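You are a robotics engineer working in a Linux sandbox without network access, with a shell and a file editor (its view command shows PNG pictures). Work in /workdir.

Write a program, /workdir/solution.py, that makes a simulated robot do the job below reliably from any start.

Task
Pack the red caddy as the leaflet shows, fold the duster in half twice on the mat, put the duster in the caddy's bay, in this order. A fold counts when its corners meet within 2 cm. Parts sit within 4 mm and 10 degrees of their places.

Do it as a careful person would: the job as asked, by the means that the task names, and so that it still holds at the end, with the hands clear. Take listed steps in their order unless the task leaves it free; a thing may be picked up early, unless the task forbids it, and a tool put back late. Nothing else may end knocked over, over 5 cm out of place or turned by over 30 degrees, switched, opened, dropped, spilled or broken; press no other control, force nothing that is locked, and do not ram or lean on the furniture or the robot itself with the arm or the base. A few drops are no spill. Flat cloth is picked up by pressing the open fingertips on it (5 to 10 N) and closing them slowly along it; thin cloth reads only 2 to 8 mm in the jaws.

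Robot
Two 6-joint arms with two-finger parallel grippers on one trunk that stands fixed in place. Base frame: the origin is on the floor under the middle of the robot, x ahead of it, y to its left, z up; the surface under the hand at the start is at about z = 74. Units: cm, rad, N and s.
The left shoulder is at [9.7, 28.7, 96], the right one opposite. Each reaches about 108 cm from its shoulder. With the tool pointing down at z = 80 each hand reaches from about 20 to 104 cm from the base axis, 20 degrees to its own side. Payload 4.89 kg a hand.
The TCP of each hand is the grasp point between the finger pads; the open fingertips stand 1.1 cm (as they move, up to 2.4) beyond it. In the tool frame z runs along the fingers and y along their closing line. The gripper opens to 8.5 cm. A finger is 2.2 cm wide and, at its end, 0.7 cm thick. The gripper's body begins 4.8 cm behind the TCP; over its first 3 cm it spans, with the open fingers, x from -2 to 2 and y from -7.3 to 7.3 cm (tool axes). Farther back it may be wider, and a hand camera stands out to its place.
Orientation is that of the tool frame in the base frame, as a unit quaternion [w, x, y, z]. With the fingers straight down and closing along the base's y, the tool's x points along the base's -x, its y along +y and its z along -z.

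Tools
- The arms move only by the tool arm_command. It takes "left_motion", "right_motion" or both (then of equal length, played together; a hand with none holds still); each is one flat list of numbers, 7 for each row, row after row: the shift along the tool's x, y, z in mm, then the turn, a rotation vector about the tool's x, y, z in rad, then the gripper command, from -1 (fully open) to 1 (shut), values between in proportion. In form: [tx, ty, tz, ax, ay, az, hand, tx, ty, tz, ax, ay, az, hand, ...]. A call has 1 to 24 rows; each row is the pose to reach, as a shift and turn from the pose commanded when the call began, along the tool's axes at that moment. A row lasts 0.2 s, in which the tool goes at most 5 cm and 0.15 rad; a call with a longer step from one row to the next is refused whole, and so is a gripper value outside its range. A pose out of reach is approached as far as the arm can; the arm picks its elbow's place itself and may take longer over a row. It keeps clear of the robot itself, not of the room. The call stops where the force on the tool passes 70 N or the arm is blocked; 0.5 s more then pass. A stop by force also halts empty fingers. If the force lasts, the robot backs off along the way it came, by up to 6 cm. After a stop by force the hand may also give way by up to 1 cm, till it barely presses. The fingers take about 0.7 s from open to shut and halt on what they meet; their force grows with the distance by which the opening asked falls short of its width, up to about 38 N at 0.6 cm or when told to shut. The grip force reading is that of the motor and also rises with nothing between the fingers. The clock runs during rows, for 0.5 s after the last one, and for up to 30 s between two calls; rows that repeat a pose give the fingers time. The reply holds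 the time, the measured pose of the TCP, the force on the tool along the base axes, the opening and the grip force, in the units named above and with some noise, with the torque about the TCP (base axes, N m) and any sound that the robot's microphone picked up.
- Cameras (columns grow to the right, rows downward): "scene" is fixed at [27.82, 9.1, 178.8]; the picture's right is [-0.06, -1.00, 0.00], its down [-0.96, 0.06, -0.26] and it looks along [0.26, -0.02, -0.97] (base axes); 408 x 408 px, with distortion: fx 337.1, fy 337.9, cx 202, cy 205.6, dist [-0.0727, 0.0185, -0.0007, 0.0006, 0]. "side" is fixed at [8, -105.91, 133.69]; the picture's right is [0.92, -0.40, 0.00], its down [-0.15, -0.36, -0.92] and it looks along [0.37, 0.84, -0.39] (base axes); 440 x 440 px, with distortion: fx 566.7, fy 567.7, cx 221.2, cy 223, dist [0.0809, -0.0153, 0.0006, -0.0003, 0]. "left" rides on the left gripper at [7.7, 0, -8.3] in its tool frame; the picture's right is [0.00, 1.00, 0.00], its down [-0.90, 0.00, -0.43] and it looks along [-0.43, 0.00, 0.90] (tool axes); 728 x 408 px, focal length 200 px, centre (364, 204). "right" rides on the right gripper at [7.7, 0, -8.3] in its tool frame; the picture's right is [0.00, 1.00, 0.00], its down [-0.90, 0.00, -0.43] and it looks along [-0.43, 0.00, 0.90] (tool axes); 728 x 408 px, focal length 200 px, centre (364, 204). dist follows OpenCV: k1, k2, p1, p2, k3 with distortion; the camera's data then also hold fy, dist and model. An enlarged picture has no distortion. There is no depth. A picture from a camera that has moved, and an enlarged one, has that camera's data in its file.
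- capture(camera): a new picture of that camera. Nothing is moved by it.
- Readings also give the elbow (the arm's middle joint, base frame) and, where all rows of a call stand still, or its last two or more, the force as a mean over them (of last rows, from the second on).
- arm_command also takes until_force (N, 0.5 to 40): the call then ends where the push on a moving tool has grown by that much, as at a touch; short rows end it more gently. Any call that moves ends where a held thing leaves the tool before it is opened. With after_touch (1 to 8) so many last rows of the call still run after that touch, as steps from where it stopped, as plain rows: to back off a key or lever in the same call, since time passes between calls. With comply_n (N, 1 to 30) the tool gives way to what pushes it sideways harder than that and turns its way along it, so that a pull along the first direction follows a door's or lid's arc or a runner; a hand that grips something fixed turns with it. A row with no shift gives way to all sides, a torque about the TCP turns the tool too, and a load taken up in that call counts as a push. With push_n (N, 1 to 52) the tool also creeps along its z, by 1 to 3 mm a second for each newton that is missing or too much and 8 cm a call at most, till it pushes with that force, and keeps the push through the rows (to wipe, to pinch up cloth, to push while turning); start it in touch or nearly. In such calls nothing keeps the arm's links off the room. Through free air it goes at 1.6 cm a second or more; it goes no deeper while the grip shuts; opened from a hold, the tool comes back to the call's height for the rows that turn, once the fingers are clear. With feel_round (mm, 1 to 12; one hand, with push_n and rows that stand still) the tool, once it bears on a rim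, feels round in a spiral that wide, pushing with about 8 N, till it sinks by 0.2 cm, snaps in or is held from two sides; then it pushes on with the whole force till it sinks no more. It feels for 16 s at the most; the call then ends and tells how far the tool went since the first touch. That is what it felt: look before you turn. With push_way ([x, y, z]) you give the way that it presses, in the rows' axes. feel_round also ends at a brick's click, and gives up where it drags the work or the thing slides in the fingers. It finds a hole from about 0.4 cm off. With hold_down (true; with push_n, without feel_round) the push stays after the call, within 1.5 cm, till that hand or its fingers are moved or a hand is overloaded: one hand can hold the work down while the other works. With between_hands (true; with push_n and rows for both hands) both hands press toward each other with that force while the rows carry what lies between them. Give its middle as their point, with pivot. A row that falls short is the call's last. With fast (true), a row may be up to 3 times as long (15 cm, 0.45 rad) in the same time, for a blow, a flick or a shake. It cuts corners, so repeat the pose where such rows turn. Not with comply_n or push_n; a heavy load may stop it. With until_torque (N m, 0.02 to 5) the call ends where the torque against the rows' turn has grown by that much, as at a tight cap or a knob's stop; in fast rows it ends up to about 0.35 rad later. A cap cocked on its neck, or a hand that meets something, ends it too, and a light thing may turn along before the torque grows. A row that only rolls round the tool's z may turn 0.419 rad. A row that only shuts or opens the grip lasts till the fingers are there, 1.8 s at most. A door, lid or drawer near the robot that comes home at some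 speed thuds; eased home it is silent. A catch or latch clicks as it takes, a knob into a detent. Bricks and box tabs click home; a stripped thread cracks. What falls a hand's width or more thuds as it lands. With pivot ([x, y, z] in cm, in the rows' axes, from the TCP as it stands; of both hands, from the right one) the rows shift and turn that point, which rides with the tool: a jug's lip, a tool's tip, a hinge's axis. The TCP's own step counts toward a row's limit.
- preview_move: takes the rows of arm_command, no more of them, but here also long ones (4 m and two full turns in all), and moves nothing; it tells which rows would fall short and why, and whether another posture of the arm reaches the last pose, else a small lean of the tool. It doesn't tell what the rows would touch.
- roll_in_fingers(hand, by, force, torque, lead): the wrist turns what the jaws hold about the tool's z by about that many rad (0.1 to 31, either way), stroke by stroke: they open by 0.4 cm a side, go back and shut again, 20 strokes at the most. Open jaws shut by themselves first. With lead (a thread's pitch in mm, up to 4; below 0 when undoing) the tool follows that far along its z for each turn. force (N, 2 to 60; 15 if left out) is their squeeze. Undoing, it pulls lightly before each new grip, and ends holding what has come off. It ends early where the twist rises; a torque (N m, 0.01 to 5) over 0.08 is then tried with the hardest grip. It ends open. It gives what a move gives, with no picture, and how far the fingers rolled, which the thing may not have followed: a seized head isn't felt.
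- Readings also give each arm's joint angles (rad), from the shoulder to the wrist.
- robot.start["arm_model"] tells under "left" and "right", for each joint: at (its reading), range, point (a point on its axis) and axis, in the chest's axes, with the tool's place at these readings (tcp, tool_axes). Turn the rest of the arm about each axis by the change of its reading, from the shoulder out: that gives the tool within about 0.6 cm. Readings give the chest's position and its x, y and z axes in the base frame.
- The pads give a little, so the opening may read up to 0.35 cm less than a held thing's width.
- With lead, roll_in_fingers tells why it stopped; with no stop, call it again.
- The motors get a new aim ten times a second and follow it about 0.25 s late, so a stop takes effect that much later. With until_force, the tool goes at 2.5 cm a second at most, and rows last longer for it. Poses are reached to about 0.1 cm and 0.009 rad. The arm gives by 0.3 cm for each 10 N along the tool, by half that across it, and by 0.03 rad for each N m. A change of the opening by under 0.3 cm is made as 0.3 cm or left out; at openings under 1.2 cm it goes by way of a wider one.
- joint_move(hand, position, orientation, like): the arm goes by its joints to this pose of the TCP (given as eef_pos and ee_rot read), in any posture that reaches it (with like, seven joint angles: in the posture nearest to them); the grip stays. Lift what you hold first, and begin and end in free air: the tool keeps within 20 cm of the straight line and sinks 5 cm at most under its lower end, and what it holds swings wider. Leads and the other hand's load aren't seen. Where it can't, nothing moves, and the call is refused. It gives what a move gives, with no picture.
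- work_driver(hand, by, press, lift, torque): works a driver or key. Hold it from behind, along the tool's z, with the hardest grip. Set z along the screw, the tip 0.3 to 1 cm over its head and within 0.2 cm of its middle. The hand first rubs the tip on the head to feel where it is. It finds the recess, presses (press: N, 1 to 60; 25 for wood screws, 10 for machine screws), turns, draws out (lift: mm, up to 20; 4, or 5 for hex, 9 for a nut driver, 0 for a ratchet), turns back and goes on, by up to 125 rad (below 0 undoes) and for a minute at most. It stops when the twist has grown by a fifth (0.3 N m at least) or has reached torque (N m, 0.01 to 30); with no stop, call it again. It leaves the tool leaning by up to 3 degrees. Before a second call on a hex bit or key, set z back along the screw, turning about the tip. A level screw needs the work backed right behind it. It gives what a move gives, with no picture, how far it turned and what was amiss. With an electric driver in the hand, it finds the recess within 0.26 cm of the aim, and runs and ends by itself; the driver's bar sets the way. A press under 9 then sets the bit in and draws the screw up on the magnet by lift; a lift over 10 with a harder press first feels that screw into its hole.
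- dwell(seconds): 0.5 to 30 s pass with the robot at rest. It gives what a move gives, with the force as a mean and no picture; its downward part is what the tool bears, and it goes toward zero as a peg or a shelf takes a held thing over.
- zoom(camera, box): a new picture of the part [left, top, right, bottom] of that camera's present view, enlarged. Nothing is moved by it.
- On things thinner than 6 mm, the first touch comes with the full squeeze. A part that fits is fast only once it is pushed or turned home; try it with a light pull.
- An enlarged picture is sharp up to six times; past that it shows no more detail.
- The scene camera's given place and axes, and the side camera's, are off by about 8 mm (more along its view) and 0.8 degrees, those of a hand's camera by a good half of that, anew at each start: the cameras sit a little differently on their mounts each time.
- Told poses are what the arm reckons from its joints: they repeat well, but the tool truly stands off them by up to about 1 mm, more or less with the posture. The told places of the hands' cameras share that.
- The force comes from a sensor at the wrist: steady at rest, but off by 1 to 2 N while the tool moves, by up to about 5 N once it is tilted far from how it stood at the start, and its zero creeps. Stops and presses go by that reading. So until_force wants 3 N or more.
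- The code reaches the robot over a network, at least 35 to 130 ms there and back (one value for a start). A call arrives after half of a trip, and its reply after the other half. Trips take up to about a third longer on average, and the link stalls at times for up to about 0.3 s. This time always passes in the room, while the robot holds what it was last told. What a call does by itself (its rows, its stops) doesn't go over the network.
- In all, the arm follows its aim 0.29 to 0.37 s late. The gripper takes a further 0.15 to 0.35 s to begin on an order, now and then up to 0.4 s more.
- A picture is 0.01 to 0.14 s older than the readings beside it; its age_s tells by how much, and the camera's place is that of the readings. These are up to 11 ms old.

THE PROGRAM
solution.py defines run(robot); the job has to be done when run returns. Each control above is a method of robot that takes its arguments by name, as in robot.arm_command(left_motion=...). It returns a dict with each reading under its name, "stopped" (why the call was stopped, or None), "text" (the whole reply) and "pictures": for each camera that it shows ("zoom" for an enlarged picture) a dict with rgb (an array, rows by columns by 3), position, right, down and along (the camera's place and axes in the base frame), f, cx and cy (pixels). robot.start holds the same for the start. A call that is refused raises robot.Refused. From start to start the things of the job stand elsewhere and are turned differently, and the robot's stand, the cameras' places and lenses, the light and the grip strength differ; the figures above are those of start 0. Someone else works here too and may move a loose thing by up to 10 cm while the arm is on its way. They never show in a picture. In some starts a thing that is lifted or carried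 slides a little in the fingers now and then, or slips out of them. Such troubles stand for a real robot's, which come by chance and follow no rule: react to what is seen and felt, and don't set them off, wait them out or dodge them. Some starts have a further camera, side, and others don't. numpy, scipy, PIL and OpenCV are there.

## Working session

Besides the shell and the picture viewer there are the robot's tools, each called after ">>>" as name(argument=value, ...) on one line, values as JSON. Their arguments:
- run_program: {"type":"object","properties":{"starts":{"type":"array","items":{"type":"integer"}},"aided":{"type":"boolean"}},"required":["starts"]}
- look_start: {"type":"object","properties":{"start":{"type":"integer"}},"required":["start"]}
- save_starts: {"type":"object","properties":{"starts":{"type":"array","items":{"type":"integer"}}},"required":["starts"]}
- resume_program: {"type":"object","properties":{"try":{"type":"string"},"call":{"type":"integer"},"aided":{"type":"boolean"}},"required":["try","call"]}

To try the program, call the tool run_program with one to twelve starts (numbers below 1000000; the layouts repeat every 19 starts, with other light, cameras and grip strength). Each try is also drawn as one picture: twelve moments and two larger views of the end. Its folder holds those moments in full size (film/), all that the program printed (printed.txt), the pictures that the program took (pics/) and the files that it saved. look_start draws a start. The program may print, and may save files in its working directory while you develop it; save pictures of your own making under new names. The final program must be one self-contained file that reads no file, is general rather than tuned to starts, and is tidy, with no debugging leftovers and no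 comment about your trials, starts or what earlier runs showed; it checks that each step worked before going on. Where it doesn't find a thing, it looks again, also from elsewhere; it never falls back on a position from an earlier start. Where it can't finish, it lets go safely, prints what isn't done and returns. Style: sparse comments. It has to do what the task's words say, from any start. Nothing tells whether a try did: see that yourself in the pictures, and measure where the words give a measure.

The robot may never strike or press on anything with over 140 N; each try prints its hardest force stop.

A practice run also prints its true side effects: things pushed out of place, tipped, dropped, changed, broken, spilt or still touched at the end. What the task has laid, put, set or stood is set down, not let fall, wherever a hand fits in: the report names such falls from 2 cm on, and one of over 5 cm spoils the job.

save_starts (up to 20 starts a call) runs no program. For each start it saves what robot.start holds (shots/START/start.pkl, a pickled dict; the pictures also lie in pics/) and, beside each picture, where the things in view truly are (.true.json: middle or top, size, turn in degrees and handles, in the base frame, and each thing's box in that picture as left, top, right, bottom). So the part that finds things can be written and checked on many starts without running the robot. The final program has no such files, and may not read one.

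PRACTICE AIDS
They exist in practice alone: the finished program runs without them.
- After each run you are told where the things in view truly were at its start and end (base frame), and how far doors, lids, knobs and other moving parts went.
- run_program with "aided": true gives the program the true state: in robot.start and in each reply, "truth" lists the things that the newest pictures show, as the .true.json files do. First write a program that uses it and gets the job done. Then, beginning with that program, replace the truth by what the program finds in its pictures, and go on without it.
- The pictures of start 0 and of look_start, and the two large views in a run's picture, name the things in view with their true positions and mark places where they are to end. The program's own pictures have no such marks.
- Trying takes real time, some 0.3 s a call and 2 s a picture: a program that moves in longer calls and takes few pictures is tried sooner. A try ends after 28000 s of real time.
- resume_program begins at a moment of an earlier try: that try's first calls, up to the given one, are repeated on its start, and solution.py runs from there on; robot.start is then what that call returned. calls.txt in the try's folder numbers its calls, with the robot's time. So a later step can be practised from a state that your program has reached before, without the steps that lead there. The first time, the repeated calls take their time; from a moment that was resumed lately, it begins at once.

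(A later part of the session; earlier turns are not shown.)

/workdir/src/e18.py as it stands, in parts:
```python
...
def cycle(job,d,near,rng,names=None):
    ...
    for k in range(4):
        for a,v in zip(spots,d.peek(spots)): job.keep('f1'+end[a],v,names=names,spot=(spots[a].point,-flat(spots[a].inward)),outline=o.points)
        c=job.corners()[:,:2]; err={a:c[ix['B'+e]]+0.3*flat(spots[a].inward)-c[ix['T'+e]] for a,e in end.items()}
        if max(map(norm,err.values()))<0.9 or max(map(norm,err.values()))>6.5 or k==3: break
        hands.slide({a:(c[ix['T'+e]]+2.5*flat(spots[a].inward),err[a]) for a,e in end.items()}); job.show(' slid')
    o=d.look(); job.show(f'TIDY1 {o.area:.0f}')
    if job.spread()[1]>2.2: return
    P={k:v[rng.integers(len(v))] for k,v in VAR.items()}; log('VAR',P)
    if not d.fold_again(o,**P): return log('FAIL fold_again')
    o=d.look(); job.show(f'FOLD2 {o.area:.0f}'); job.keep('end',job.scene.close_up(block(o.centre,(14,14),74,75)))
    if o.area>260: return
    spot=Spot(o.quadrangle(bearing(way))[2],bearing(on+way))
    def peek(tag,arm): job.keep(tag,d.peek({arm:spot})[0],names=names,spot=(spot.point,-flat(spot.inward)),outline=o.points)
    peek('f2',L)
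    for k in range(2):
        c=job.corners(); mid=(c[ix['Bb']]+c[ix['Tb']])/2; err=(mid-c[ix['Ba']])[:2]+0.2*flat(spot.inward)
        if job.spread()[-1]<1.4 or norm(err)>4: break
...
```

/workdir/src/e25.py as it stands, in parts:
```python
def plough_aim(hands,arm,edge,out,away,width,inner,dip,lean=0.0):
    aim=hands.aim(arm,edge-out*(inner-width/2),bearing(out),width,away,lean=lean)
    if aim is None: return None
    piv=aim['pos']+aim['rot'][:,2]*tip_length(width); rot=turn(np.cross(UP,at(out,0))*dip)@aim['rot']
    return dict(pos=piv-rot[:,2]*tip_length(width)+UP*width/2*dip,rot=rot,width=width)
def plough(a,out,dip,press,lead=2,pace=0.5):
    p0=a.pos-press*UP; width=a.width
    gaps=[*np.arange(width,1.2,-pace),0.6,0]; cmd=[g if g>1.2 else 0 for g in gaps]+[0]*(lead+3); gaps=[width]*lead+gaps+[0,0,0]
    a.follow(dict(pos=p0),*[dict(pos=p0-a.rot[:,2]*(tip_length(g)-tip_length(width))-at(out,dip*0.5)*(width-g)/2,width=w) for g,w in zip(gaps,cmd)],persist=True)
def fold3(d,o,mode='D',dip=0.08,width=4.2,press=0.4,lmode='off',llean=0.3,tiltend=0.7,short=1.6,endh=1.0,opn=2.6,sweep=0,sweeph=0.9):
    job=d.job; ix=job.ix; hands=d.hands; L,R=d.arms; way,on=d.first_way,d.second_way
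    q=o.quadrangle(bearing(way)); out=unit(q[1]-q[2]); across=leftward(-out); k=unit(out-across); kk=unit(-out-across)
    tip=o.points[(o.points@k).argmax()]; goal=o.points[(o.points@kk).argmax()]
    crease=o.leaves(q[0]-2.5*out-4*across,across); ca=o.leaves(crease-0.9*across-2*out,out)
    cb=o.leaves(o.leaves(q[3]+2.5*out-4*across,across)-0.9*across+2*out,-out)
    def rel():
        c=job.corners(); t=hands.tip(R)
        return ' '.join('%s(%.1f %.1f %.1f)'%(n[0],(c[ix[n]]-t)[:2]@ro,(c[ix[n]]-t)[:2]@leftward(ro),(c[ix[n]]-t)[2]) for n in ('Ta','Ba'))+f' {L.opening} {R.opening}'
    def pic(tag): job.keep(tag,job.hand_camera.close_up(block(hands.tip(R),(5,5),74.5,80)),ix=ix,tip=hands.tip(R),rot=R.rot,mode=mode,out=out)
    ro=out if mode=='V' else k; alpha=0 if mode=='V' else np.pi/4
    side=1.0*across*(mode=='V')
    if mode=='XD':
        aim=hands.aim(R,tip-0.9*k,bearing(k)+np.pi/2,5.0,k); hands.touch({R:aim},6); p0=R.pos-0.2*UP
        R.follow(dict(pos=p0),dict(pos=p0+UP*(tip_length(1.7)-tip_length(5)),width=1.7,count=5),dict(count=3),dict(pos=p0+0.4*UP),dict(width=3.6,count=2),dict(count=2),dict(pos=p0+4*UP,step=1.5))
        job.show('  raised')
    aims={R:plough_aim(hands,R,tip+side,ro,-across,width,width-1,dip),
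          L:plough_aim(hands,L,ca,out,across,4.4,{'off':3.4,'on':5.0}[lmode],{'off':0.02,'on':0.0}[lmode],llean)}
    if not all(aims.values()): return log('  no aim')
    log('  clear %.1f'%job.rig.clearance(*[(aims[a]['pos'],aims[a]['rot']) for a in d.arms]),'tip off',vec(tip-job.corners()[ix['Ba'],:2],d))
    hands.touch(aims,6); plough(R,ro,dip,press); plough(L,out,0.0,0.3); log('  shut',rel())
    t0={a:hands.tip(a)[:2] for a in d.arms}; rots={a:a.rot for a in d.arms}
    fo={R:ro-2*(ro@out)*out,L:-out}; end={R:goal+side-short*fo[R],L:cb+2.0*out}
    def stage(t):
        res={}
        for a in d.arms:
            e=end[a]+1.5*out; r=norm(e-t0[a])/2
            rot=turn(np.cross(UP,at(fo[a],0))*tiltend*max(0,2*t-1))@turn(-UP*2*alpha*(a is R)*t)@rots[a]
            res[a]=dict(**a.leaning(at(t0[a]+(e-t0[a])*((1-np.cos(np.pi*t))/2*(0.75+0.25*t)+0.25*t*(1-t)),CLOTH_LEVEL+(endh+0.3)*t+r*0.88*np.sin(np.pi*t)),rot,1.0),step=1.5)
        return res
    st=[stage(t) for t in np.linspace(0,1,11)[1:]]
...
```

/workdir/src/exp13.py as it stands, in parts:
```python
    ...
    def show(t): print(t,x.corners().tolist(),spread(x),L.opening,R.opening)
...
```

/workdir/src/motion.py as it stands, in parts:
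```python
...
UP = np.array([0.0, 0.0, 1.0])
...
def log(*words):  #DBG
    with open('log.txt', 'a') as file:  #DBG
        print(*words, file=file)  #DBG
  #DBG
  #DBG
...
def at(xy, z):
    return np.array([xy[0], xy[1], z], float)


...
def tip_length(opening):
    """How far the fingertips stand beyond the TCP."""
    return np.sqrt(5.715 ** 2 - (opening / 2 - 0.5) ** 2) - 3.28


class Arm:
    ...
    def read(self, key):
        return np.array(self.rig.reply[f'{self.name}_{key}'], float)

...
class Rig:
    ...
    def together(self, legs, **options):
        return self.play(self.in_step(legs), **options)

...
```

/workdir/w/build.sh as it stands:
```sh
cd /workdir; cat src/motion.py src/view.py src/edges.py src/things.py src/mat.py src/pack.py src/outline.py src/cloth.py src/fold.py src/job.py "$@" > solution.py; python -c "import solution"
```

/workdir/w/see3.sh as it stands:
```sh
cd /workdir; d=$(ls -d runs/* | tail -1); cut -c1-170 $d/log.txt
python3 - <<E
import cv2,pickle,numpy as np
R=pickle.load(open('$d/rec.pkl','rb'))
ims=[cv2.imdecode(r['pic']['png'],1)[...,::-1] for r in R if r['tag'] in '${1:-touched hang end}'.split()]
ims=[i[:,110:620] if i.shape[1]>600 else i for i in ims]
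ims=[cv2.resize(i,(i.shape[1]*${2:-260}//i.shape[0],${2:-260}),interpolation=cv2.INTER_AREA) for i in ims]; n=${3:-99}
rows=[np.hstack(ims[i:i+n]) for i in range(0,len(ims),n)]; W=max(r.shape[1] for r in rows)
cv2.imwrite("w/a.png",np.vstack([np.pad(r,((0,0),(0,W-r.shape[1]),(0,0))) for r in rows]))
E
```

>>> resume_program(try="047_start13", call=279, aided=true)

```text
start 13: the program ran to its end; ended at 607 s after 52 calls; force stops 0; side effects: none; picture: runs/080_start13/film.png
truly, at the start (base frame, cm): breakdown caddy middle [76.5, -38.5, 75.3], turned -90.0 degrees; chain lube can middle [86.0, -18.5, 79.4], turned -90.0 degrees; brake fluid bottle middle [86.0, 3.5, 78.4], turned -90.0 degrees; bulb carton middle [86.0, -7.5, 77.3], turned -90.0 degrees; patch tin middle [75.5, -7.5, 75.7], turned -90.0 degrees; fuse carton middle [65.5, -18.5, 75.6], turned -90.0 degrees; tape roll middle [75.5, 3.5, 75.4], turned -90.0 degrees; spark plug carton middle [75.5, -18.5, 75.6], turned -90.0 degrees; box spanner middle [65.5, -2.5, 75.5], turned -90.0 degrees; duster middle [92.3, 24.4, 76.0], its own corners [[85.7, 31.3, 75.3], [90.9, 24.9, 74.2], [88.4, 19.4, 77.6], [97.4, 33.9, 74.1]], 29% lying open; mat top [75.5, -7.5, 74.5], turned -90.0 degrees; caddy's bay top [67.9, -38.5, 74.3], turned -90.0 degrees; rubber mat middle [75.5, -7.5, 74.2], turned -90.0 degrees
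truly, at the end (base frame, cm): breakdown caddy middle [76.5, -38.5, 75.3], turned -90.0 degrees; chain lube can middle [91.2, -32.3, 80.3], turned -90.0 degrees; brake fluid bottle middle [91.2, -38.5, 79.3], turned -90.0 degrees; bulb carton middle [91.0, -44.7, 78.2], turned -90.0 degrees; patch tin middle [85.0, -32.4, 76.6], turned -90.0 degrees; fuse carton middle [85.0, -38.7, 76.5], turned -90.0 degrees; tape roll middle [85.2, -44.7, 76.3], turned -90.0 degrees; spark plug carton middle [79.5, -33.8, 76.5], turned -90.0 degrees; box spanner middle [79.6, -43.3, 76.4], turned -90.0 degrees; duster middle [80.3, -3.4, 75.3], its own corners [[88.6, -5.0, 74.6], [88.7, -3.3, 74.6], [88.7, -4.2, 75.9], [88.6, -1.7, 75.9]], 25% lying open; mat top [75.5, -7.5, 74.5], turned -90.0 degrees; caddy's bay top [67.9, -38.5, 74.3], turned -90.0 degrees
```

```bash
cd /workdir && sh w/see3.sh "up f2 end bay" 260 5
```

```text
FOLD1 371 t520 Ba(-14.1,6.4,0.9) Bb(13.3,7.6,0.1) Ta(-11.6,5.8,0.5) Tb(15.2,4.0,0.7) [2.6, 4.1]
 slid t535 Ba(-14.3,6.4,0.1) Bb(13.3,7.6,0.1) Ta(-13.9,6.1,0.3) Tb(13.0,7.6,0.8) [0.5, 0.8]
TIDY1 353 t541 Ba(-14.3,6.4,0.1) Bb(13.3,7.6,0.1) Ta(-13.9,6.1,0.3) Tb(13.0,7.6,0.8) [0.5, 0.8]
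VAR {'mode': 'V', 'width': 6.2, 'dip': 0.06, 'press': 0.6, 'short': 3.6, 'sweep': 6.0}
  clear 4.7 tip off (-0.0,-0.2)
  shut T(0.2 0.1 0.9) B(0.1 1.0 0.7) 0.2 0.61
  up T(0.2 -0.1 0.3) B(0.1 0.8 -0.1) 0.17 0.61
  laid 0.73 0.28 t569 Ba(9.3,7.4,1.2) Bb(13.6,7.6,0.1) Ta(9.5,6.4,1.4) Tb(12.4,8.7,0.9) 4.5
   T(0.1 -0.2 0.4) B(0.2 0.8 0.2) 0.2 0.51
  opened t571 Ba(9.1,7.5,1.7) Bb(13.6,7.6,0.1) Ta(9.3,6.0,2.5) Tb(12.4,8.8,0.6) 5.2
FOLD2 181 t579 Ba(13.5,8.4,1.8) Bb(13.6,7.6,0.1) Ta(15.1,6.3,1.3) Tb(12.4,8.8,0.1) 3.9
 nudged by (-0.7,-0.3) t591 Ba(13.2,8.3,1.6) Bb(13.6,7.6,0.1) Ta(14.8,6.4,1.3) Tb(12.3,8.8,0.1) 3.6
 nudged by (-0.4,-0.2) t600 Ba(12.9,8.3,1.4) Bb(13.6,7.6,0.1) Ta(14.6,6.4,1.4) Tb(12.3,8.8,0.1) 3.5
TIDY2 184 t607 Ba(12.9,8.3,1.4) Bb(13.6,7.6,0.1) Ta(14.6,6.4,1.4) Tb(12.3,8.8,0.1) 3.5
```

View /workdir/w/a.png

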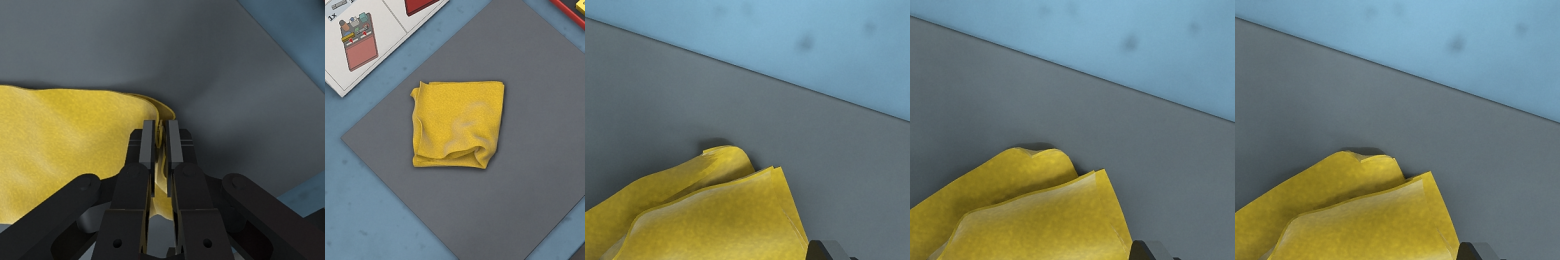

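```bash
cd /workdir && python3 - <<'E'
s=open('/workdir/src/e25.py').read()
a=s.index('def plough(a'); b=s.index('def fold3')
s=s[:a]+'''def plough(job,outs,dips,press,lead=2,pace=0.5):
    legs={}
    for a,out in outs.items():
        p0=a.pos-press[a]*UP; width=a.width
        gaps=[*np.arange(width,1.2,-pace),0.6,0]; cmd=[g if g>1.2 else 0 for g in gaps]+[0]*(lead+3); gaps=[width]*lead+gaps+[0,0,0]
        legs[a]=[dict(pos=p0),*[dict(pos=p0-a.rot[:,2]*(tip_length(g)-tip_length(width))-at(out,dips[a]*0.5)*(width-g)/2,width=w) for g,w in zip(gaps,cmd)]]
    job.rig.together(legs,persist=True)
'''+s[b:]
s=s.replace("L:plough_aim(hands,L,ca,out,across,4.4,{'off':3.4,'on':5.0}[lmode],{'off':0.02,'on':0.0}[lmode],llean)}","L:plough_aim(hands,L,ca,out,across,width,width-1,0.02,llean)}")
s=s.replace("plough(R,ro,dip,press); plough(L,out,0.0,0.3); log('  shut',rel())","plough(job,{R:ro,L:out},{R:dip,L:0},{R:press,L:0.3}); job.show('  shut '+rel())")
s=s.replace("end={R:goal+side-short*fo[R],L:cb+2.0*out}","short=width-(1.0 if sweep else 1.8); sweep=sweep*(short+2); end={R:goal+side-short*fo[R],L:cb+short*out}")
s=s.replace("ro=out if mode","dip=0.38/width; ro=out if mode")
open('/workdir/src/e25.py','w').write(s)
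E
cat > w/p.py <<'E'
CYCLES=4
VAR=dict(mode=['V','V','D'],width=[4.4,5.4,6.4],press=[0.4,0.8],sweep=[1,1,0])
E
sh w/build.sh src/dbg.py src/e18.py src/e25.py w/p.py
```

```text
(no output)
```

>>> run_program(starts=[19,20,21,23,24,25,28,33,35,36], aided=true)

```text
start 19: the program ran to its end; ended at 2267 s after 949 calls; force stops 0; side effects: none; picture: runs/081_start19/film.png
truly, at the start (base frame, cm): breakdown caddy middle [56.3, -24.0, 75.3], turned -90.0 degrees; chain lube can middle [66.0, -3.5, 79.4], turned -90.0 degrees; brake fluid bottle middle [66.0, 18.5, 78.4], turned -90.0 degrees; bulb carton middle [66.0, 7.5, 77.3], turned -90.0 degrees; patch tin middle [55.5, 7.5, 75.7], turned -90.0 degrees; fuse carton middle [45.5, -3.5, 75.6], turned -90.0 degrees; tape roll middle [55.5, 18.5, 75.4], turned -90.0 degrees; spark plug carton middle [55.5, -3.5, 75.6], turned -90.0 degrees; box spanner middle [45.5, 12.5, 75.5], turned -90.0 degrees; duster middle [71.2, 39.6, 75.9], its own corners [[62.3, 42.9, 74.5], [66.5, 39.5, 74.1], [67.9, 34.3, 75.4], [75.4, 49.8, 74.1]], 27% lying open; mat top [55.5, 7.5, 74.5], turned -90.0 degrees; caddy's bay top [47.7, -23.9, 74.3], turned -90.0 degrees; leaflet middle [85.9, 1.3, 87.3], turned -90.0 degrees; rubber mat middle [55.5, 7.5, 74.2], turned -90.0 degrees
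truly, at the end (base frame, cm): breakdown caddy middle [56.3, -24.0, 75.3], turned -90.0 degrees; chain lube can middle [71.0, -17.9, 80.3], turned -90.0 degrees; brake fluid bottle middle [71.0, -24.1, 79.3], turned -90.0 degrees; bulb carton middle [70.9, -30.3, 78.2], turned -90.0 degrees; patch tin middle [65.0, -18.0, 76.6], turned -90.0 degrees; fuse carton middle [64.9, -24.2, 76.5], turned -90.0 degrees; tape roll middle [65.0, -30.2, 76.3], turned -90.0 degrees; spark plug carton middle [59.4, -19.3, 76.5], turned -91.0 degrees; box spanner middle [59.3, -28.7, 76.4], turned -91.0 degrees; duster middle [63.2, 12.8, 75.2], its own corners [[73.1, 14.2, 74.7], [69.9, 12.0, 76.2], [69.9, 11.7, 74.6], [71.7, 13.0, 74.6]], 27% lying open; mat top [55.5, 7.6, 74.5], turned -90.0 degrees; caddy's bay top [47.7, -23.9, 74.3], turned -90.0 degrees

start 20: the program ran to its end; ended at 3105 s after 1403 calls; force stops 2, the hardest at 70 N; side effects: none; picture: runs/081_start20/film.png
truly, at the start (base frame, cm): breakdown caddy middle [55.0, -39.9, 75.3], turned -90.0 degrees; chain lube can middle [64.7, -18.7, 79.4], turned -89.0 degrees; brake fluid bottle middle [64.5, 3.3, 78.4], turned -89.0 degrees; bulb carton middle [64.6, -7.7, 77.3], turned -89.0 degrees; patch tin middle [54.1, -7.8, 75.7], turned -89.0 degrees; fuse carton middle [44.2, -18.8, 75.6], turned -89.0 degrees; tape roll middle [54.0, 3.2, 75.4], turned -89.0 degrees; spark plug carton middle [54.2, -18.8, 75.6], turned -89.0 degrees; box spanner middle [44.0, -2.8, 75.5], turned -89.0 degrees; duster middle [71.8, 25.6, 75.9], its own corners [[65.6, 32.8, 75.6], [69.7, 25.7, 74.1], [67.7, 20.9, 74.8], [77.0, 33.3, 74.1]], 25% lying open; mat top [54.1, -7.8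, 74.5], turned -89.0 degrees; caddy's bay top [46.4, -39.9, 74.3], turned -90.0 degrees; rubber mat middle [54.1, -7.8, 74.2], turned -89.0 degrees
truly, at the end (base frame, cm): breakdown caddy middle [55.0, -39.9, 75.3], turned -90.0 degrees; chain lube can middle [69.5, -33.5, 80.3], turned -90.0 degrees; brake fluid bottle middle [69.5, -39.8, 79.3], turned -90.0 degrees; bulb carton middle [69.7, -46.1, 78.2], turned -90.0 degrees; patch tin middle [63.6, -33.7, 76.6], turned -83.0 degrees; fuse carton middle [63.6, -40.0, 76.5], turned -89.0 degrees; tape roll middle [63.7, -46.0, 76.3], turned -90.0 degrees; spark plug carton middle [57.9, -35.2, 76.5], turned -90.0 degrees; box spanner middle [58.1, -44.7, 76.4], turned -90.0 degrees; duster middle [54.9, -6.6, 75.3], its own corners [[50.5, 10.4, 76.2], [59.2, 2.4, 76.2], [65.8, -23.1, 74.9], [53.0, -7.0, 74.6]], 51% lying open; mat top [54.2, -7.7, 74.5], turned -90.0 degrees; caddy's bay top [46.4, -39.9, 74.3], turned -90.0 degrees; rubber mat middle [54.2, -7.7, 74.2], turned -90.0 degrees; leaflet middle [85.7, -12.2, 87.3], turned -91.0 degrees
Trying again: a move was stopped (stopped in row 18 (right hand): the held thing left the tool; the commanded pose is now the measured one).
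Trying again: a move was stopped (stopped in row 14 (right hand): the held thing left the tool; the commanded pose is now the measured one).
Trying again: the box spanner was not gripped squarely.
Trying again: the box spanner was not gripped squarely.
Trying again: the box spanner was not gripped squarely.
Trying again: the box spanner was not gripped squarely.

start 21: the program ran to its end; ended at 2519 s after 1091 calls; force stops 3, the hardest at 70 N; side effects: none; picture: runs/081_start21/film.png
truly, at the start (base frame, cm): breakdown caddy middle [49.9, -32.5, 75.3], turned -91.0 degrees; chain lube can middle [61.0, -13.5, 79.4], turned -90.0 degrees; brake fluid bottle middle [61.0, 8.5, 78.4], turned -90.0 degrees; bulb carton middle [61.0, -2.5, 77.3], turned -90.0 degrees; patch tin middle [50.5, -2.5, 75.7], turned -90.0 degrees; fuse carton middle [40.5, -13.5, 75.6], turned -90.0 degrees; tape roll middle [50.5, 8.5, 75.4], turned -90.0 degrees; spark plug carton middle [50.5, -13.5, 75.6], turned -90.0 degrees; box spanner middle [40.5, 2.5, 75.5], turned -90.0 degrees; duster middle [63.1, 28.6, 75.9], its own corners [[56.5, 35.2, 75.5], [61.1, 28.3, 74.1], [57.8, 23.9, 74.4], [68.7, 35.8, 74.1]], 25% lying open; mat top [50.5, -2.5, 74.5], turned -90.0 degrees; caddy's bay top [41.3, -32.4, 74.3], turned -91.0 degrees; rubber mat middle [50.5, -2.5, 74.2], turned -90.0 degrees; leaflet middle [81.0, -8.5, 87.3], turned -92.0 degrees
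truly, at the end (base frame, cm): breakdown caddy middle [49.9, -32.5, 75.3], turned -91.0 degrees; chain lube can middle [64.5, -26.6, 80.3], turned -90.0 degrees; brake fluid bottle middle [64.6, -32.7, 79.3], turned -91.0 degrees; bulb carton middle [64.4, -39.0, 78.2], turned -91.0 degrees; patch tin middle [58.5, -26.6, 76.6], turned -93.0 degrees; fuse carton middle [58.5, -32.9, 76.5], turned -91.0 degrees; tape roll middle [58.5, -38.8, 76.3], turned -91.0 degrees; spark plug carton middle [52.9, -27.8, 76.5], turned -90.0 degrees; box spanner middle [52.8, -37.2, 76.4], turned -91.0 degrees; duster middle [58.0, 1.6, 75.2], its own corners [[66.9, 1.5, 74.6], [61.6, 1.9, 76.3], [65.2, 2.7, 77.4], [66.9, 1.4, 74.7]], 25% lying open; mat top [50.7, -2.4, 74.5], turned -90.0 degrees; caddy's bay top [41.3, -32.4, 74.3], turned -91.0 degrees

start 23: the program ran to its end; ended at 1684 s after 776 calls; force stops 0; side effects: kit fuses on the floor; kit tape on the floor; kit spark on the floor; kit spanner on the floor; kit caddy on the floor; picture: runs/081_start23/film.png
truly, at the start (base frame, cm): breakdown caddy middle [94.8, -37.3, 75.3], turned -41.0 degrees; chain lube can middle [88.0, -15.9, 79.4], turned -45.0 degrees; brake fluid bottle middle [72.5, -0.4, 78.4], turned -45.0 degrees; bulb carton middle [80.3, -8.1, 77.3], turned -45.0 degrees; patch tin middle [72.8, -15.6, 75.7], turned -45.0 degrees; fuse carton middle [73.5, -30.4, 75.6], turned -45.0 degrees; tape roll middle [65.1, -7.8, 75.4], turned -45.0 degrees; spark plug carton middle [80.6, -23.3, 75.6], turned -45.0 degrees; box spanner middle [62.2, -19.1, 75.5], turned -45.0 degrees; duster middle [57.4, 15.4, 75.8], its own corners [[49.0, 14.5, 76.1], [55.9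, 13.0, 74.1], [56.9, 7.4, 74.1], [58.7, 25.1, 74.1]], 25% lying open; mat top [72.8, -15.6, 74.5], turned -45.0 degrees; caddy's bay top [89.1, -43.8, 74.3], turned -41.0 degrees; rubber mat middle [72.8, -15.6, 74.2], turned -45.0 degrees
truly, at the end (base frame, cm): breakdown caddy middle [29.1, -66.1, 3.5], turned -45.0 degrees; chain lube can middle [103.0, -24.7, 75.8], turned -37.0 degrees; brake fluid bottle middle [103.5, -31.5, 75.4], turned -31.0 degrees; bulb carton middle [107.5, -34.4, 75.8], turned -34.0 degrees; patch tin middle [82.7, 1.5, 76.6], turned -76.0 degrees; fuse carton middle [16.6, -81.1, 1.3], turned -62.0 degrees; tape roll middle [328.3, -246.8, 0.9], turned 129.0 degrees; spark plug carton middle [33.5, -53.1, 1.1], turned -42.0 degrees; box spanner middle [43.4, -97.6, 1.0], turned 23.0 degrees; duster middle [70.6, -14.6, 75.2], its own corners [[71.5, -33.1, 75.1], [67.7, -8.4, 76.7], [63.5, 0.9, 76.1], [67.6, -13.6, 75.3]], 39% lying open; mat top [73.7, -15.2, 74.5], turned -46.0 degrees; caddy's bay top [22.9, -72.1, 2.9], turned -45.0 degrees; rubber mat middle [73.7, -15.2, 74.2], turned -46.0 degrees; leaflet middle [99.4, 0.6, 87.3], turned -45.0 degrees

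start 24: the program ran to its end; ended at 2588 s after 1154 calls; force stops 0; side effects: none; picture: runs/081_start24/film.png
truly, at the start (base frame, cm): breakdown caddy middle [60.2, -28.7, 75.3], turned -90.0 degrees; chain lube can middle [71.0, -8.5, 79.4], turned -90.0 degrees; brake fluid bottle middle [71.0, 13.5, 78.4], turned -90.0 degrees; bulb carton middle [71.0, 2.5, 77.3], turned -90.0 degrees; patch tin middle [60.5, 2.5, 75.7], turned -90.0 degrees; fuse carton middle [50.5, -8.5, 75.6], turned -90.0 degrees; tape roll middle [60.5, 13.5, 75.4], turned -90.0 degrees; spark plug carton middle [60.5, -8.5, 75.6], turned -90.0 degrees; box spanner middle [50.5, 7.5, 75.5], turned -90.0 degrees; duster middle [76.6, 35.6, 75.8], its own corners [[68.4, 39.9, 76.0], [74.2, 35.1, 74.1], [72.6, 29.3, 75.3], [81.1, 46.1, 74.0]], 29% lying open; mat top [60.5, 2.5, 74.5], turned -90.0 degrees; caddy's bay top [51.6, -28.7, 74.3], turned -90.0 degrees; rubber mat middle [60.5, 2.5, 74.2], turned -90.0 degrees
truly, at the end (base frame, cm): breakdown caddy middle [60.2, -28.7, 75.3], turned -90.0 degrees; chain lube can middle [74.7, -22.4, 80.3], turned -90.0 degrees; brake fluid bottle middle [74.9, -28.6, 79.3], turned -90.0 degrees; bulb carton middle [74.8, -34.9, 78.2], turned -90.0 degrees; patch tin middle [68.7, -22.5, 76.6], turned -90.0 degrees; fuse carton middle [68.8, -28.8, 76.5], turned -90.0 degrees; tape roll middle [68.9, -34.8, 76.3], turned -90.0 degrees; spark plug carton middle [63.2, -23.9, 76.5], turned -90.0 degrees; box spanner middle [63.2, -33.5, 76.4], turned -90.0 degrees; duster middle [55.9, 3.8, 75.7], its own corners [[61.3, 20.5, 74.7], [63.1, 5.4, 76.5], [49.0, -12.7, 77.7], [56.3, 1.6, 74.9]], 37%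 lying open; mat top [60.6, 2.5, 74.5], turned -90.0 degrees; caddy's bay top [51.6, -28.7, 74.3], turned -90.0 degrees; rubber mat middle [60.6, 2.5, 74.2], turned -90.0 degrees; leaflet middle [91.2, -1.6, 87.3], turned -85.0 degrees
Trying again: the brake fluid bottle was not gripped squarely.

start 25: the program ran to its end; ended at 2783 s after 1189 calls; force stops 0; side effects: none; picture: runs/081_start25/film.png
truly, at the start (base frame, cm): breakdown caddy middle [70.2, -39.2, 75.3], turned -92.0 degrees; chain lube can middle [81.0, -18.5, 79.4], turned -90.0 degrees; brake fluid bottle middle [81.0, 3.5, 78.4], turned -90.0 degrees; bulb carton middle [81.0, -7.5, 77.3], turned -90.0 degrees; patch tin middle [70.5, -7.5, 75.7], turned -90.0 degrees; fuse carton middle [60.5, -18.5, 75.6], turned -90.0 degrees; tape roll middle [70.5, 3.5, 75.4], turned -90.0 degrees; spark plug carton middle [70.5, -18.5, 75.6], turned -90.0 degrees; box spanner middle [60.5, -2.5, 75.5], turned -90.0 degrees; duster middle [86.0, 26.5, 75.9], its own corners [[78.4, 31.8, 75.6], [84.0, 25.6, 74.1], [84.3, 19.1, 78.2], [90.0, 36.2, 73.9]], 26% lying open; mat top [70.5, -7.5, 74.5], turned -90.0 degrees; caddy's bay top [61.7, -38.9, 74.3], turned -92.0 degrees; rubber mat middle [70.5, -7.5, 74.2], turned -90.0 degrees
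truly, at the end (base frame, cm): breakdown caddy middle [70.2, -39.2, 75.3], turned -92.0 degrees; chain lube can middle [85.0, -33.6, 80.3], turned -92.0 degrees; brake fluid bottle middle [84.8, -39.8, 79.3], turned -92.0 degrees; bulb carton middle [84.5, -46.1, 78.2], turned -92.0 degrees; patch tin middle [79.1, -33.5, 76.6], turned -92.0 degrees; fuse carton middle [78.8, -39.7, 76.5], turned -92.0 degrees; tape roll middle [78.6, -45.8, 76.3], turned -92.0 degrees; spark plug carton middle [73.4, -34.6, 76.5], turned -92.0 degrees; box spanner middle [73.1, -44.1, 76.4], turned -93.0 degrees; duster middle [73.6, -3.9, 75.2], its own corners [[77.4, -3.6, 75.2], [80.9, -3.8, 76.1], [84.2, -4.5, 74.7], [82.3, -1.9, 75.1]], 30% lying open; mat top [70.6, -7.5, 74.5], turned -90.0 degrees; caddy's bay top [61.7, -38.9, 74.3], turned -92.0 degrees

start 28: the program ran to its end; ended at 2577 s after 1064 calls; force stops 0; side effects: none; picture: runs/081_start28/film.png
truly, at the start (base frame, cm): breakdown caddy middle [101.9, -31.6, 75.3], turned -43.0 degrees; chain lube can middle [95.1, -8.8, 79.4], turned -45.0 degrees; brake fluid bottle middle [79.5, 6.7, 78.4], turned -45.0 degrees; bulb carton middle [87.3, -1.1, 77.3], turned -45.0 degrees; patch tin middle [79.9, -8.5, 75.7], turned -45.0 degrees; fuse carton middle [80.6, -23.3, 75.6], turned -45.0 degrees; tape roll middle [72.1, -0.7, 75.4], turned -45.0 degrees; spark plug carton middle [87.7, -16.3, 75.6], turned -45.0 degrees; box spanner middle [69.3, -12.0, 75.5], turned -45.0 degrees; duster middle [65.4, 25.5, 75.8], its own corners [[56.1, 24.4, 76.3], [64.1, 23.5, 74.1], [67.5, 18.3, 74.7], [62.7, 35.4, 74.0]], 28% lying open; mat top [79.9, -8.5, 74.5], turned -45.0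 degrees; caddy's bay top [96.0, -37.9, 74.3], turned -43.0 degrees; rubber mat middle [79.9, -8.5, 74.2], turned -45.0 degrees; leaflet middle [103.3, 11.2, 87.3], turned -50.0 degrees
truly, at the end (base frame, cm): breakdown caddy middle [101.6, -32.8, 75.3], turned -42.0 degrees; chain lube can middle [106.9, -17.8, 80.3], turned -42.0 degrees; brake fluid bottle middle [111.6, -22.0, 79.3], turned -43.0 degrees; bulb carton middle [116.1, -26.3, 78.2], turned -43.0 degrees; patch tin middle [102.9, -22.4, 76.6], turned -43.0 degrees; fuse carton middle [107.6, -26.6, 76.5], turned -42.0 degrees; tape roll middle [112.0, -30.7, 76.3], turned -42.0 degrees; spark plug carton middle [100.2, -27.5, 76.5], turned -42.0 degrees; box spanner middle [107.2, -33.8, 76.4], turned -42.0 degrees; duster middle [74.1, -6.7, 75.4], its own corners [[72.0, 2.8, 75.8], [67.7, -2.3, 75.8], [79.2, -25.2, 76.7], [75.8, -3.6, 74.6]], 40% lying open; mat top [81.9, -7.7, 74.5], turned -48.0 degrees; caddy's bay top [95.8, -39.2, 74.3], turned -42.0 degrees; rubber mat middle [81.9, -7.7, 74.2], turned -48.0 degrees; leaflet middle [103.3, 11.2, 87.3], turned -50.0 degrees

start 33: the program ran to its end; ended at 1395 s after 611 calls; force stops 0; side effects: none; picture: runs/081_start33/film.png
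truly, at the start (base frame, cm): breakdown caddy middle [66.5, -23.5, 75.3], turned -90.0 degrees; chain lube can middle [74.3, -4.5, 79.4], turned -92.0 degrees; brake fluid bottle middle [75.2, 17.5, 78.4], turned -92.0 degrees; bulb carton middle [74.8, 6.5, 77.3], turned -92.0 degrees; patch tin middle [64.3, 6.9, 75.7], turned -92.0 degrees; fuse carton middle [53.8, -3.6, 75.6], turned -92.0 degrees; tape roll middle [64.8, 17.9, 75.4], turned -92.0 degrees; spark plug carton middle [63.8, -4.1, 75.6], turned -92.0 degrees; box spanner middle [54.5, 12.3, 75.5], turned -92.0 degrees; duster middle [82.8, 41.7, 75.8], its own corners [[74.4, 44.3, 74.8], [80.2, 41.4, 74.1], [80.6, 36.0, 75.6], [85.3, 52.6, 72.8]], 28% lying open; mat top [64.3, 6.9, 74.5], turned -92.0 degrees; caddy's bay top [57.9, -23.5, 74.3], turned -90.0 degrees; rubber mat middle [64.3, 6.9, 74.2], turned -92.0 degrees
truly, at the end (base frame, cm): breakdown caddy middle [66.5, -23.5, 75.3], turned -90.0 degrees; chain lube can middle [81.0, -17.3, 80.3], turned -90.0 degrees; brake fluid bottle middle [81.1, -23.6, 79.3], turned -90.0 degrees; bulb carton middle [81.1, -29.7, 78.2], turned -90.0 degrees; patch tin middle [75.1, -17.4, 76.6], turned -90.0 degrees; fuse carton middle [75.1, -23.7, 76.5], turned -90.0 degrees; tape roll middle [75.0, -29.7, 76.3], turned -100.0 degrees; spark plug carton middle [69.6, -18.8, 76.5], turned -90.0 degrees; box spanner middle [69.5, -28.3, 76.4], turned -90.0 degrees; duster middle [61.2, 8.0, 75.7], its own corners [[51.8, -8.2, 76.4], [59.8, 12.7, 74.9], [64.4, 23.7, 75.0], [64.2, 8.5, 76.2]], 33% lying open; mat top [64.3, 7.0, 74.5], turned -92.0 degrees; caddy's bay top [57.9, -23.5, 74.3], turned -90.0 degrees; rubber mat middle [64.3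, 7.0, 74.2], turned -92.0 degrees; leaflet middle [95.6, 2.2, 87.3], turned -90.0 degrees

start 35: the program ran to its end; ended at 1457 s after 647 calls; force stops 0; side effects: none; picture: runs/081_start35/film.png
truly, at the start (base frame, cm): breakdown caddy middle [61.3, -28.7, 75.3], turned -89.0 degrees; chain lube can middle [71.0, -8.5, 79.4], turned -90.0 degrees; brake fluid bottle middle [71.0, 13.5, 78.4], turned -90.0 degrees; bulb carton middle [71.0, 2.5, 77.3], turned -90.0 degrees; patch tin middle [60.5, 2.5, 75.7], turned -90.0 degrees; fuse carton middle [50.5, -8.5, 75.6], turned -90.0 degrees; tape roll middle [60.5, 13.5, 75.4], turned -90.0 degrees; spark plug carton middle [60.5, -8.5, 75.6], turned -90.0 degrees; box spanner middle [50.5, 7.5, 75.5], turned -90.0 degrees; duster middle [79.4, 33.5, 75.9], its own corners [[70.7, 35.2, 75.9], [77.1, 34.2, 74.1], [76.8, 27.7, 76.3], [83.7, 44.7, 74.1]], 29% lying open; mat top [60.5, 2.5, 74.5], turned -90.0 degrees; caddy's bay top [52.7, -28.8, 74.3], turned -89.0 degrees; rubber mat middle [60.5, 2.5, 74.2], turned -90.0 degrees; leaflet middle [91.7, -2.6, 87.3], turned -88.0 degrees
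truly, at the end (base frame, cm): breakdown caddy middle [61.3, -28.7, 75.3], turned -89.0 degrees; chain lube can middle [75.7, -22.2, 80.3], turned -89.0 degrees; brake fluid bottle middle [75.9, -28.5, 79.3], turned -89.0 degrees; bulb carton middle [75.9, -34.8, 78.2], turned -90.0 degrees; patch tin middle [69.8, -22.5, 76.6], turned -89.0 degrees; fuse carton middle [69.9, -28.8, 76.5], turned -89.0 degrees; tape roll middle [70.0, -34.9, 76.3], turned -90.0 degrees; spark plug carton middle [64.2, -23.9, 76.5], turned -90.0 degrees; box spanner middle [64.5, -33.5, 76.4], turned -89.0 degrees; duster middle [59.9, 2.3, 74.8], its own corners [[55.1, -10.5, 77.3], [72.9, 8.5, 76.0], [73.4, 8.6, 74.6], [55.1, -10.7, 74.6]], 50% lying open; mat top [60.5, 2.5, 74.5], turned -90.0 degrees; caddy's bay top [52.7, -28.8, 74.3], turned -89.0 degrees

start 36: the program ran to its end; ended at 1302 s after 591 calls; force stops 0; side effects: none; picture: runs/081_start36/film.png
truly, at the start (base frame, cm): breakdown caddy middle [70.4, -34.8, 75.3], turned -85.0 degrees; chain lube can middle [81.0, -13.5, 79.4], turned -90.0 degrees; brake fluid bottle middle [81.0, 8.5, 78.4], turned -90.0 degrees; bulb carton middle [81.0, -2.5, 77.3], turned -90.0 degrees; patch tin middle [70.5, -2.5, 75.7], turned -90.0 degrees; fuse carton middle [60.5, -13.5, 75.6], turned -90.0 degrees; tape roll middle [70.5, 8.5, 75.4], turned -90.0 degrees; spark plug carton middle [70.5, -13.5, 75.6], turned -90.0 degrees; box spanner middle [60.5, 2.5, 75.5], turned -90.0 degrees; duster middle [86.6, 29.7, 75.9], its own corners [[81.5, 40.1, 74.3], [84.6, 30.6, 74.1], [82.0, 24.4, 76.6], [90.9, 39.0, 74.1]], 30% lying open; mat top [70.5, -2.5, 74.5], turned -90.0 degrees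; caddy's bay top [61.9, -35.5, 74.3], turned -85.0 degrees; rubber mat middle [70.5, -2.5, 74.2], turned -90.0 degrees
truly, at the end (base frame, cm): breakdown caddy middle [70.4, -34.8, 75.3], turned -85.0 degrees; chain lube can middle [84.3, -27.2, 80.3], turned -85.0 degrees; brake fluid bottle middle [85.0, -33.4, 79.3], turned -85.0 degrees; bulb carton middle [85.5, -39.7, 78.2], turned -85.0 degrees; patch tin middle [78.4, -27.9, 76.6], turned -85.0 degrees; fuse carton middle [79.0, -34.2, 76.5], turned -85.0 degrees; tape roll middle [79.7, -40.2, 76.3], turned -85.0 degrees; spark plug carton middle [73.0, -29.8, 76.5], turned -85.0 degrees; box spanner middle [73.9, -39.3, 76.4], turned -85.0 degrees; duster middle [66.9, -3.9, 75.6], its own corners [[74.3, 9.8, 75.1], [60.4, 5.4, 75.3], [63.6, -16.0, 77.4], [65.6, 1.7, 75.3]], 39% lying open; mat top [70.5, -2.5, 74.5], turned -90.0 degrees; caddy's bay top [61.9, -35.5, 74.3], turned -85.0 degrees; rubber mat middle [70.5, -2.5, 74.2], turned -90.0 degrees; leaflet middle [101.8, -9.0, 87.3], turned -91.0 degrees
```

```bash
cd /workdir; for d in runs/081_*; do echo "== $d rounds $(grep -c '^round' $d/log.txt)"; grep -h "^FOLD1\|^TIDY1\|^VAR\|^MISS\|^FOLD2\|^TIDY2\|^BAY\|^FAIL" $d/log.txt | sed -E "s/^(FOLD1|TIDY1) ([0-9]+) t([0-9]+) .*\[/\1 \2 t\3 [/; s/'//g; s/(mode|width|press|sweep): //g" | tr '\n' ' ' | sed 's/FOLD1/\nF1/g; s/TIDY1/T1/g; s/FAIL fold_again//g' | cut -c1-260; echo; done
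```

```text
== runs/081_start19 rounds 38

F1 389 t652 [2.1, 2.2] T1 387 t686 [0.9, 1.1] VAR {D, 6.4, 0.4, 1} FOLD2 198 t719 Ba(11.2,2.9,1.8) Bb(14.5,5.3,1.0) Ta(13.2,4.2,2.2) Tb(14.1,4.9,2.1) 4.1 TIDY2 184 t750 Ba(15.7,5.9,1.7) Bb(15.0,5.5,0.1) Ta(16.9,6.9,1.8) Tb(17.2,6.4,0.9) 2.9 
F1 407 t949 [0.9, 2.8] T1 349 t984 [0.4, 0.6] VAR {V, 5.4, 0.8, 0} FOLD2 198 t1018 Ba(9.9,4.4,1.8) Bb(13.6,3.7,0.4) Ta(12.1,4.9,3.3) Tb(14.0,5.8,0.1) 4.6 TIDY2 198 t1048 Ba(14.8,4.9,1.6) Bb(13.9,3.7,0.1) Ta(16.7,5.5,1.2) Tb(17.6,6.8,1.0) 4.9 
F1 386 t1357 [2.5, 2.5] T1 377 t1379 [0.2, 1.2] VAR {V, 6.4, 0.8, 0} FOLD2 189 t1415 Ba(9.6,3.4,1.3) Bb(14.1,5.8,0.1) Ta(12.1,5.6,2.5) Tb(13.2,5.4,0.6) 5.2 TIDY2 189 t1426 Ba(9.6,3.4,1.3) Bb(14.1,5.8,0.1) Ta(12.1,5.6,2.5) Tb(13.2,5.4,0.6) 5.2 
F1 383 t2182 [2.7, 3.0] T1 369 t2204 [0.8, 1.8] VAR {V, 4.4, 0.8, 1} FOLD2 192 t2236 Ba(10.4,5.6,1.8) Bb(13.4,7.5,0.1) Ta(14.0,6.6,1.4) Tb(13.9,7.3,1.3) 4.0 TIDY2 198 t2266 Ba(13.7,7.4,1.7) Bb(13.5,7.6,0.1) Ta(17.5,8.1,0.2) Tb(15.6,8.0,0.1) 4.2 

== runs/081_start20 rounds 56

F1 435 t694 [3.8, 5.2] T1 385 t727 [0.4, 0.6] VAR {V, 4.4, 0.8, 1} MISS R   
F1 386 t937 [1.1, 1.8] T1 383 t979 [0.2, 0.7] VAR {V, 4.4, 0.4, 1} FOLD2 198 t1009 Ba(11.1,5.6,2.2) Bb(14.0,6.2,0.3) Ta(12.6,6.2,2.1) Tb(14.3,5.9,0.4) 3.7 TIDY2 210 t1038 Ba(14.8,5.9,2.1) Bb(14.0,6.2,0.2) Ta(16.8,6.7,1.5) Tb(16.3,6.0,0.1) 3.1 
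F1 354 t1917 [1.0, 1.1] T1 354 t1926 [1.0, 1.1] VAR {V, 5.4, 0.4, 1} FOLD2 180 t1956 Ba(11.2,5.7,1.9) Bb(13.9,5.8,1.0) Ta(11.5,4.3,1.9) Tb(13.4,6.1,1.9) 2.9 TIDY2 189 t1985 Ba(14.0,5.8,1.8) Bb(14.1,5.9,0.1) Ta(14.3,4.7,1.3) Tb(15.2,6.4,1.2) 1.9 BAY 162 t2011 B

== runs/081_start21 rounds 47

F1 365 t583 [1.2, 3.8] T1 343 t604 [0.3, 1.2] VAR {V, 4.4, 0.8, 0} FOLD2 156 t635 Ba(10.3,4.3,1.6) Bb(12.3,4.5,0.5) Ta(11.9,3.6,2.6) Tb(13.9,4.1,1.5) 3.6 TIDY2 183 t663 Ba(13.8,4.5,1.1) Bb(12.2,4.7,0.4) Ta(16.4,3.5,1.3) Tb(15.0,4.4,0.4) 4.4 
F1 388 t1005 [2.7, 3.2] T1 382 t1050 [1.2, 1.7] VAR {V, 6.4, 0.8, 1} MISS R   
F1 383 t1408 [3.2, 3.3] T1 351 t1452 [1.2, 1.6] VAR {V, 6.4, 0.8, 1} FOLD2 179 t1483 Ba(7.2,9.3,1.8) Bb(12.0,9.4,0.9) Ta(10.1,7.9,2.1) Tb(11.4,10.2,0.7) 4.9 TIDY2 179 t1494 Ba(7.2,9.3,1.8) Bb(12.0,9.4,0.9) Ta(10.1,7.9,2.1) Tb(11.4,10.2,0.7) 4.9 
F1 375 t2447 [0.8, 2.9] T1 370 t2480 [0.4, 0.9] VAR {D, 6.4, 0.8, 1} FOLD2 188 t2510 Ba(9.6,3.5,1.8) Bb(13.1,7.5,0.1) Ta(12.7,5.5,2.9) Tb(13.0,7.6,0.2) 5.6 TIDY2 187 t2519 Ba(9.6,3.5,1.8) Bb(13.1,7.5,0.1) Ta(12.7,5.5,2.9) Tb(13.0,7.6,0.2) 5.6 

== runs/081_start23 rounds 29

F1 397 t514 [2.1, 2.3] T1 388 t535 [0.2, 0.7] VAR {D, 4.4, 0.4, 0} MISS R L  FAILED the duster could not be spread out 

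== runs/081_start24 rounds 51

F1 385 t468 [1.5, 2.1] T1 375 t501 [0.5, 0.6] VAR {V, 6.4, 0.8, 1} FOLD2 197 t532 Ba(8.7,6.4,2.7) Bb(12.7,4.9,0.1) Ta(9.2,5.2,2.5) Tb(12.7,7.1,0.1) 5.0 TIDY2 186 t561 Ba(13.8,5.4,2.9) Bb(12.9,4.8,0.1) Ta(14.1,4.6,2.0) Tb(14.9,6.6,0.1) 3.3 
F1 414 t813 [4.5, 6.8] T1 414 t822 [4.5, 6.8] 
F1 385 t1492 [0.7, 2.2] T1 379 t1512 [0.7, 2.4] FAILED the duster could not be spread out 

== runs/081_start25 rounds 47

F1 388 t488 [2.1, 2.5] T1 371 t521 [0.8, 1.2] VAR {V, 4.4, 0.8, 1} MISS R L  
F1 387 t902 [1.8, 2.7] T1 374 t945 [0.3, 0.7] VAR {D, 5.4, 0.4, 1} FOLD2 202 t977 Ba(12.5,2.7,1.3) Bb(13.9,5.2,0.1) Ta(13.7,4.7,2.8) Tb(14.2,4.7,0.1) 3.1 TIDY2 203 t1006 Ba(13.8,4.8,1.7) Bb(13.8,5.2,0.1) Ta(14.7,6.4,1.8) Tb(14.1,4.7,0.1) 2.5 
F1 358 t1685 [0.8, 2.8] T1 368 t1731 [1.1, 1.6] VAR {V, 5.4, 0.8, 0} FOLD2 198 t1759 Ba(9.7,4.9,2.3) Bb(14.4,6.2,0.3) Ta(12.3,6.9,2.6) Tb(12.8,6.4,1.1) 5.2 TIDY2 195 t1789 Ba(13.6,6.0,2.6) Bb(14.5,6.4,0.1) Ta(16.2,7.9,1.9) Tb(14.1,6.9,0.5) 3.3 
F1 364 t2697 [1.3, 2.3] T1 379 t2741 [0.6, 2.1] VAR {D, 6.4, 0.8, 1} FOLD2 223 t2773 Ba(8.9,3.6,0.7) Bb(13.6,5.9,0.6) Ta(11.3,6.2,1.6) Tb(13.1,9.0,0.2) 6.9 TIDY2 223 t2782 Ba(8.9,3.6,0.7) Bb(13.6,5.9,0.6) Ta(11.3,6.2,1.6) Tb(13.1,9.0,0.2) 6.9 

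== runs/081_start28 rounds 46
FAIL fold_once 
F1 378 t1306 [0.8, 2.9] T1 372 t1326 [0.6, 0.6] VAR {V, 6.4, 0.4, 1} FOLD2 201 t1357 Ba(11.4,5.7,1.0) Bb(14.2,5.9,0.1) Ta(14.9,5.2,0.9) Tb(13.3,6.0,0.1) 3.6 TIDY2 206 t1385 Ba(13.8,5.9,0.8) Bb(14.2,5.9,0.1) Ta(16.1,5.2,0.2) Tb(13.8,6.1,0.1) 2.4 FAILED the dust

== runs/081_start33 rounds 24
FAILED the duster could not be spread out 

== runs/081_start35 rounds 24

F1 382 t598 [0.3, 0.4] T1 382 t608 [0.3, 0.4] VAR {V, 6.4, 0.4, 1} FOLD2 214 t638 Ba(16.8,6.7,1.2) Bb(14.5,6.0,0.1) Ta(18.9,5.1,2.6) Tb(20.6,4.5,0.1) 6.3 TIDY2 211 t666 Ba(17.4,5.2,0.9) Bb(14.5,6.0,0.1) Ta(20.3,4.4,1.9) Tb(20.9,4.4,0.1) 6.6 
F1 367 t877 [1.7, 1.8] T1 360 t910 [0.3, 0.6] VAR {V, 5.4, 0.8, 1} FOLD2 194 t945 Ba(9.5,7.1,2.0) Bb(12.6,7.2,0.9) Ta(11.0,6.6,2.2) Tb(13.4,6.9,0.8) 4.0 TIDY2 194 t974 Ba(13.9,7.0,2.0) Bb(13.2,7.6,0.4) Ta(14.9,7.2,1.7) Tb(15.3,6.9,0.1) 2.4 
F1 406 t1119 [3.5, 4.1] T1 379 t1164 [0.7, 2.0] VAR {V, 6.4, 0.4, 1} FOLD2 200 t1195 Ba(7.0,6.9,1.9) Bb(12.7,9.1,0.1) Ta(10.7,8.7,0.5) Tb(12.3,10.0,0.6) 6.4 TIDY2 200 t1205 Ba(7.0,6.9,1.9) Bb(12.7,9.1,0.1) Ta(10.7,8.7,0.5) Tb(12.3,10.0,0.6) 6.4 
F1 386 t1436 [2.0, 3.0] T1 385 t1456 [1.5, 2.7] 

== runs/081_start36 rounds 24
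FAILED the duster could not be spread out 
```

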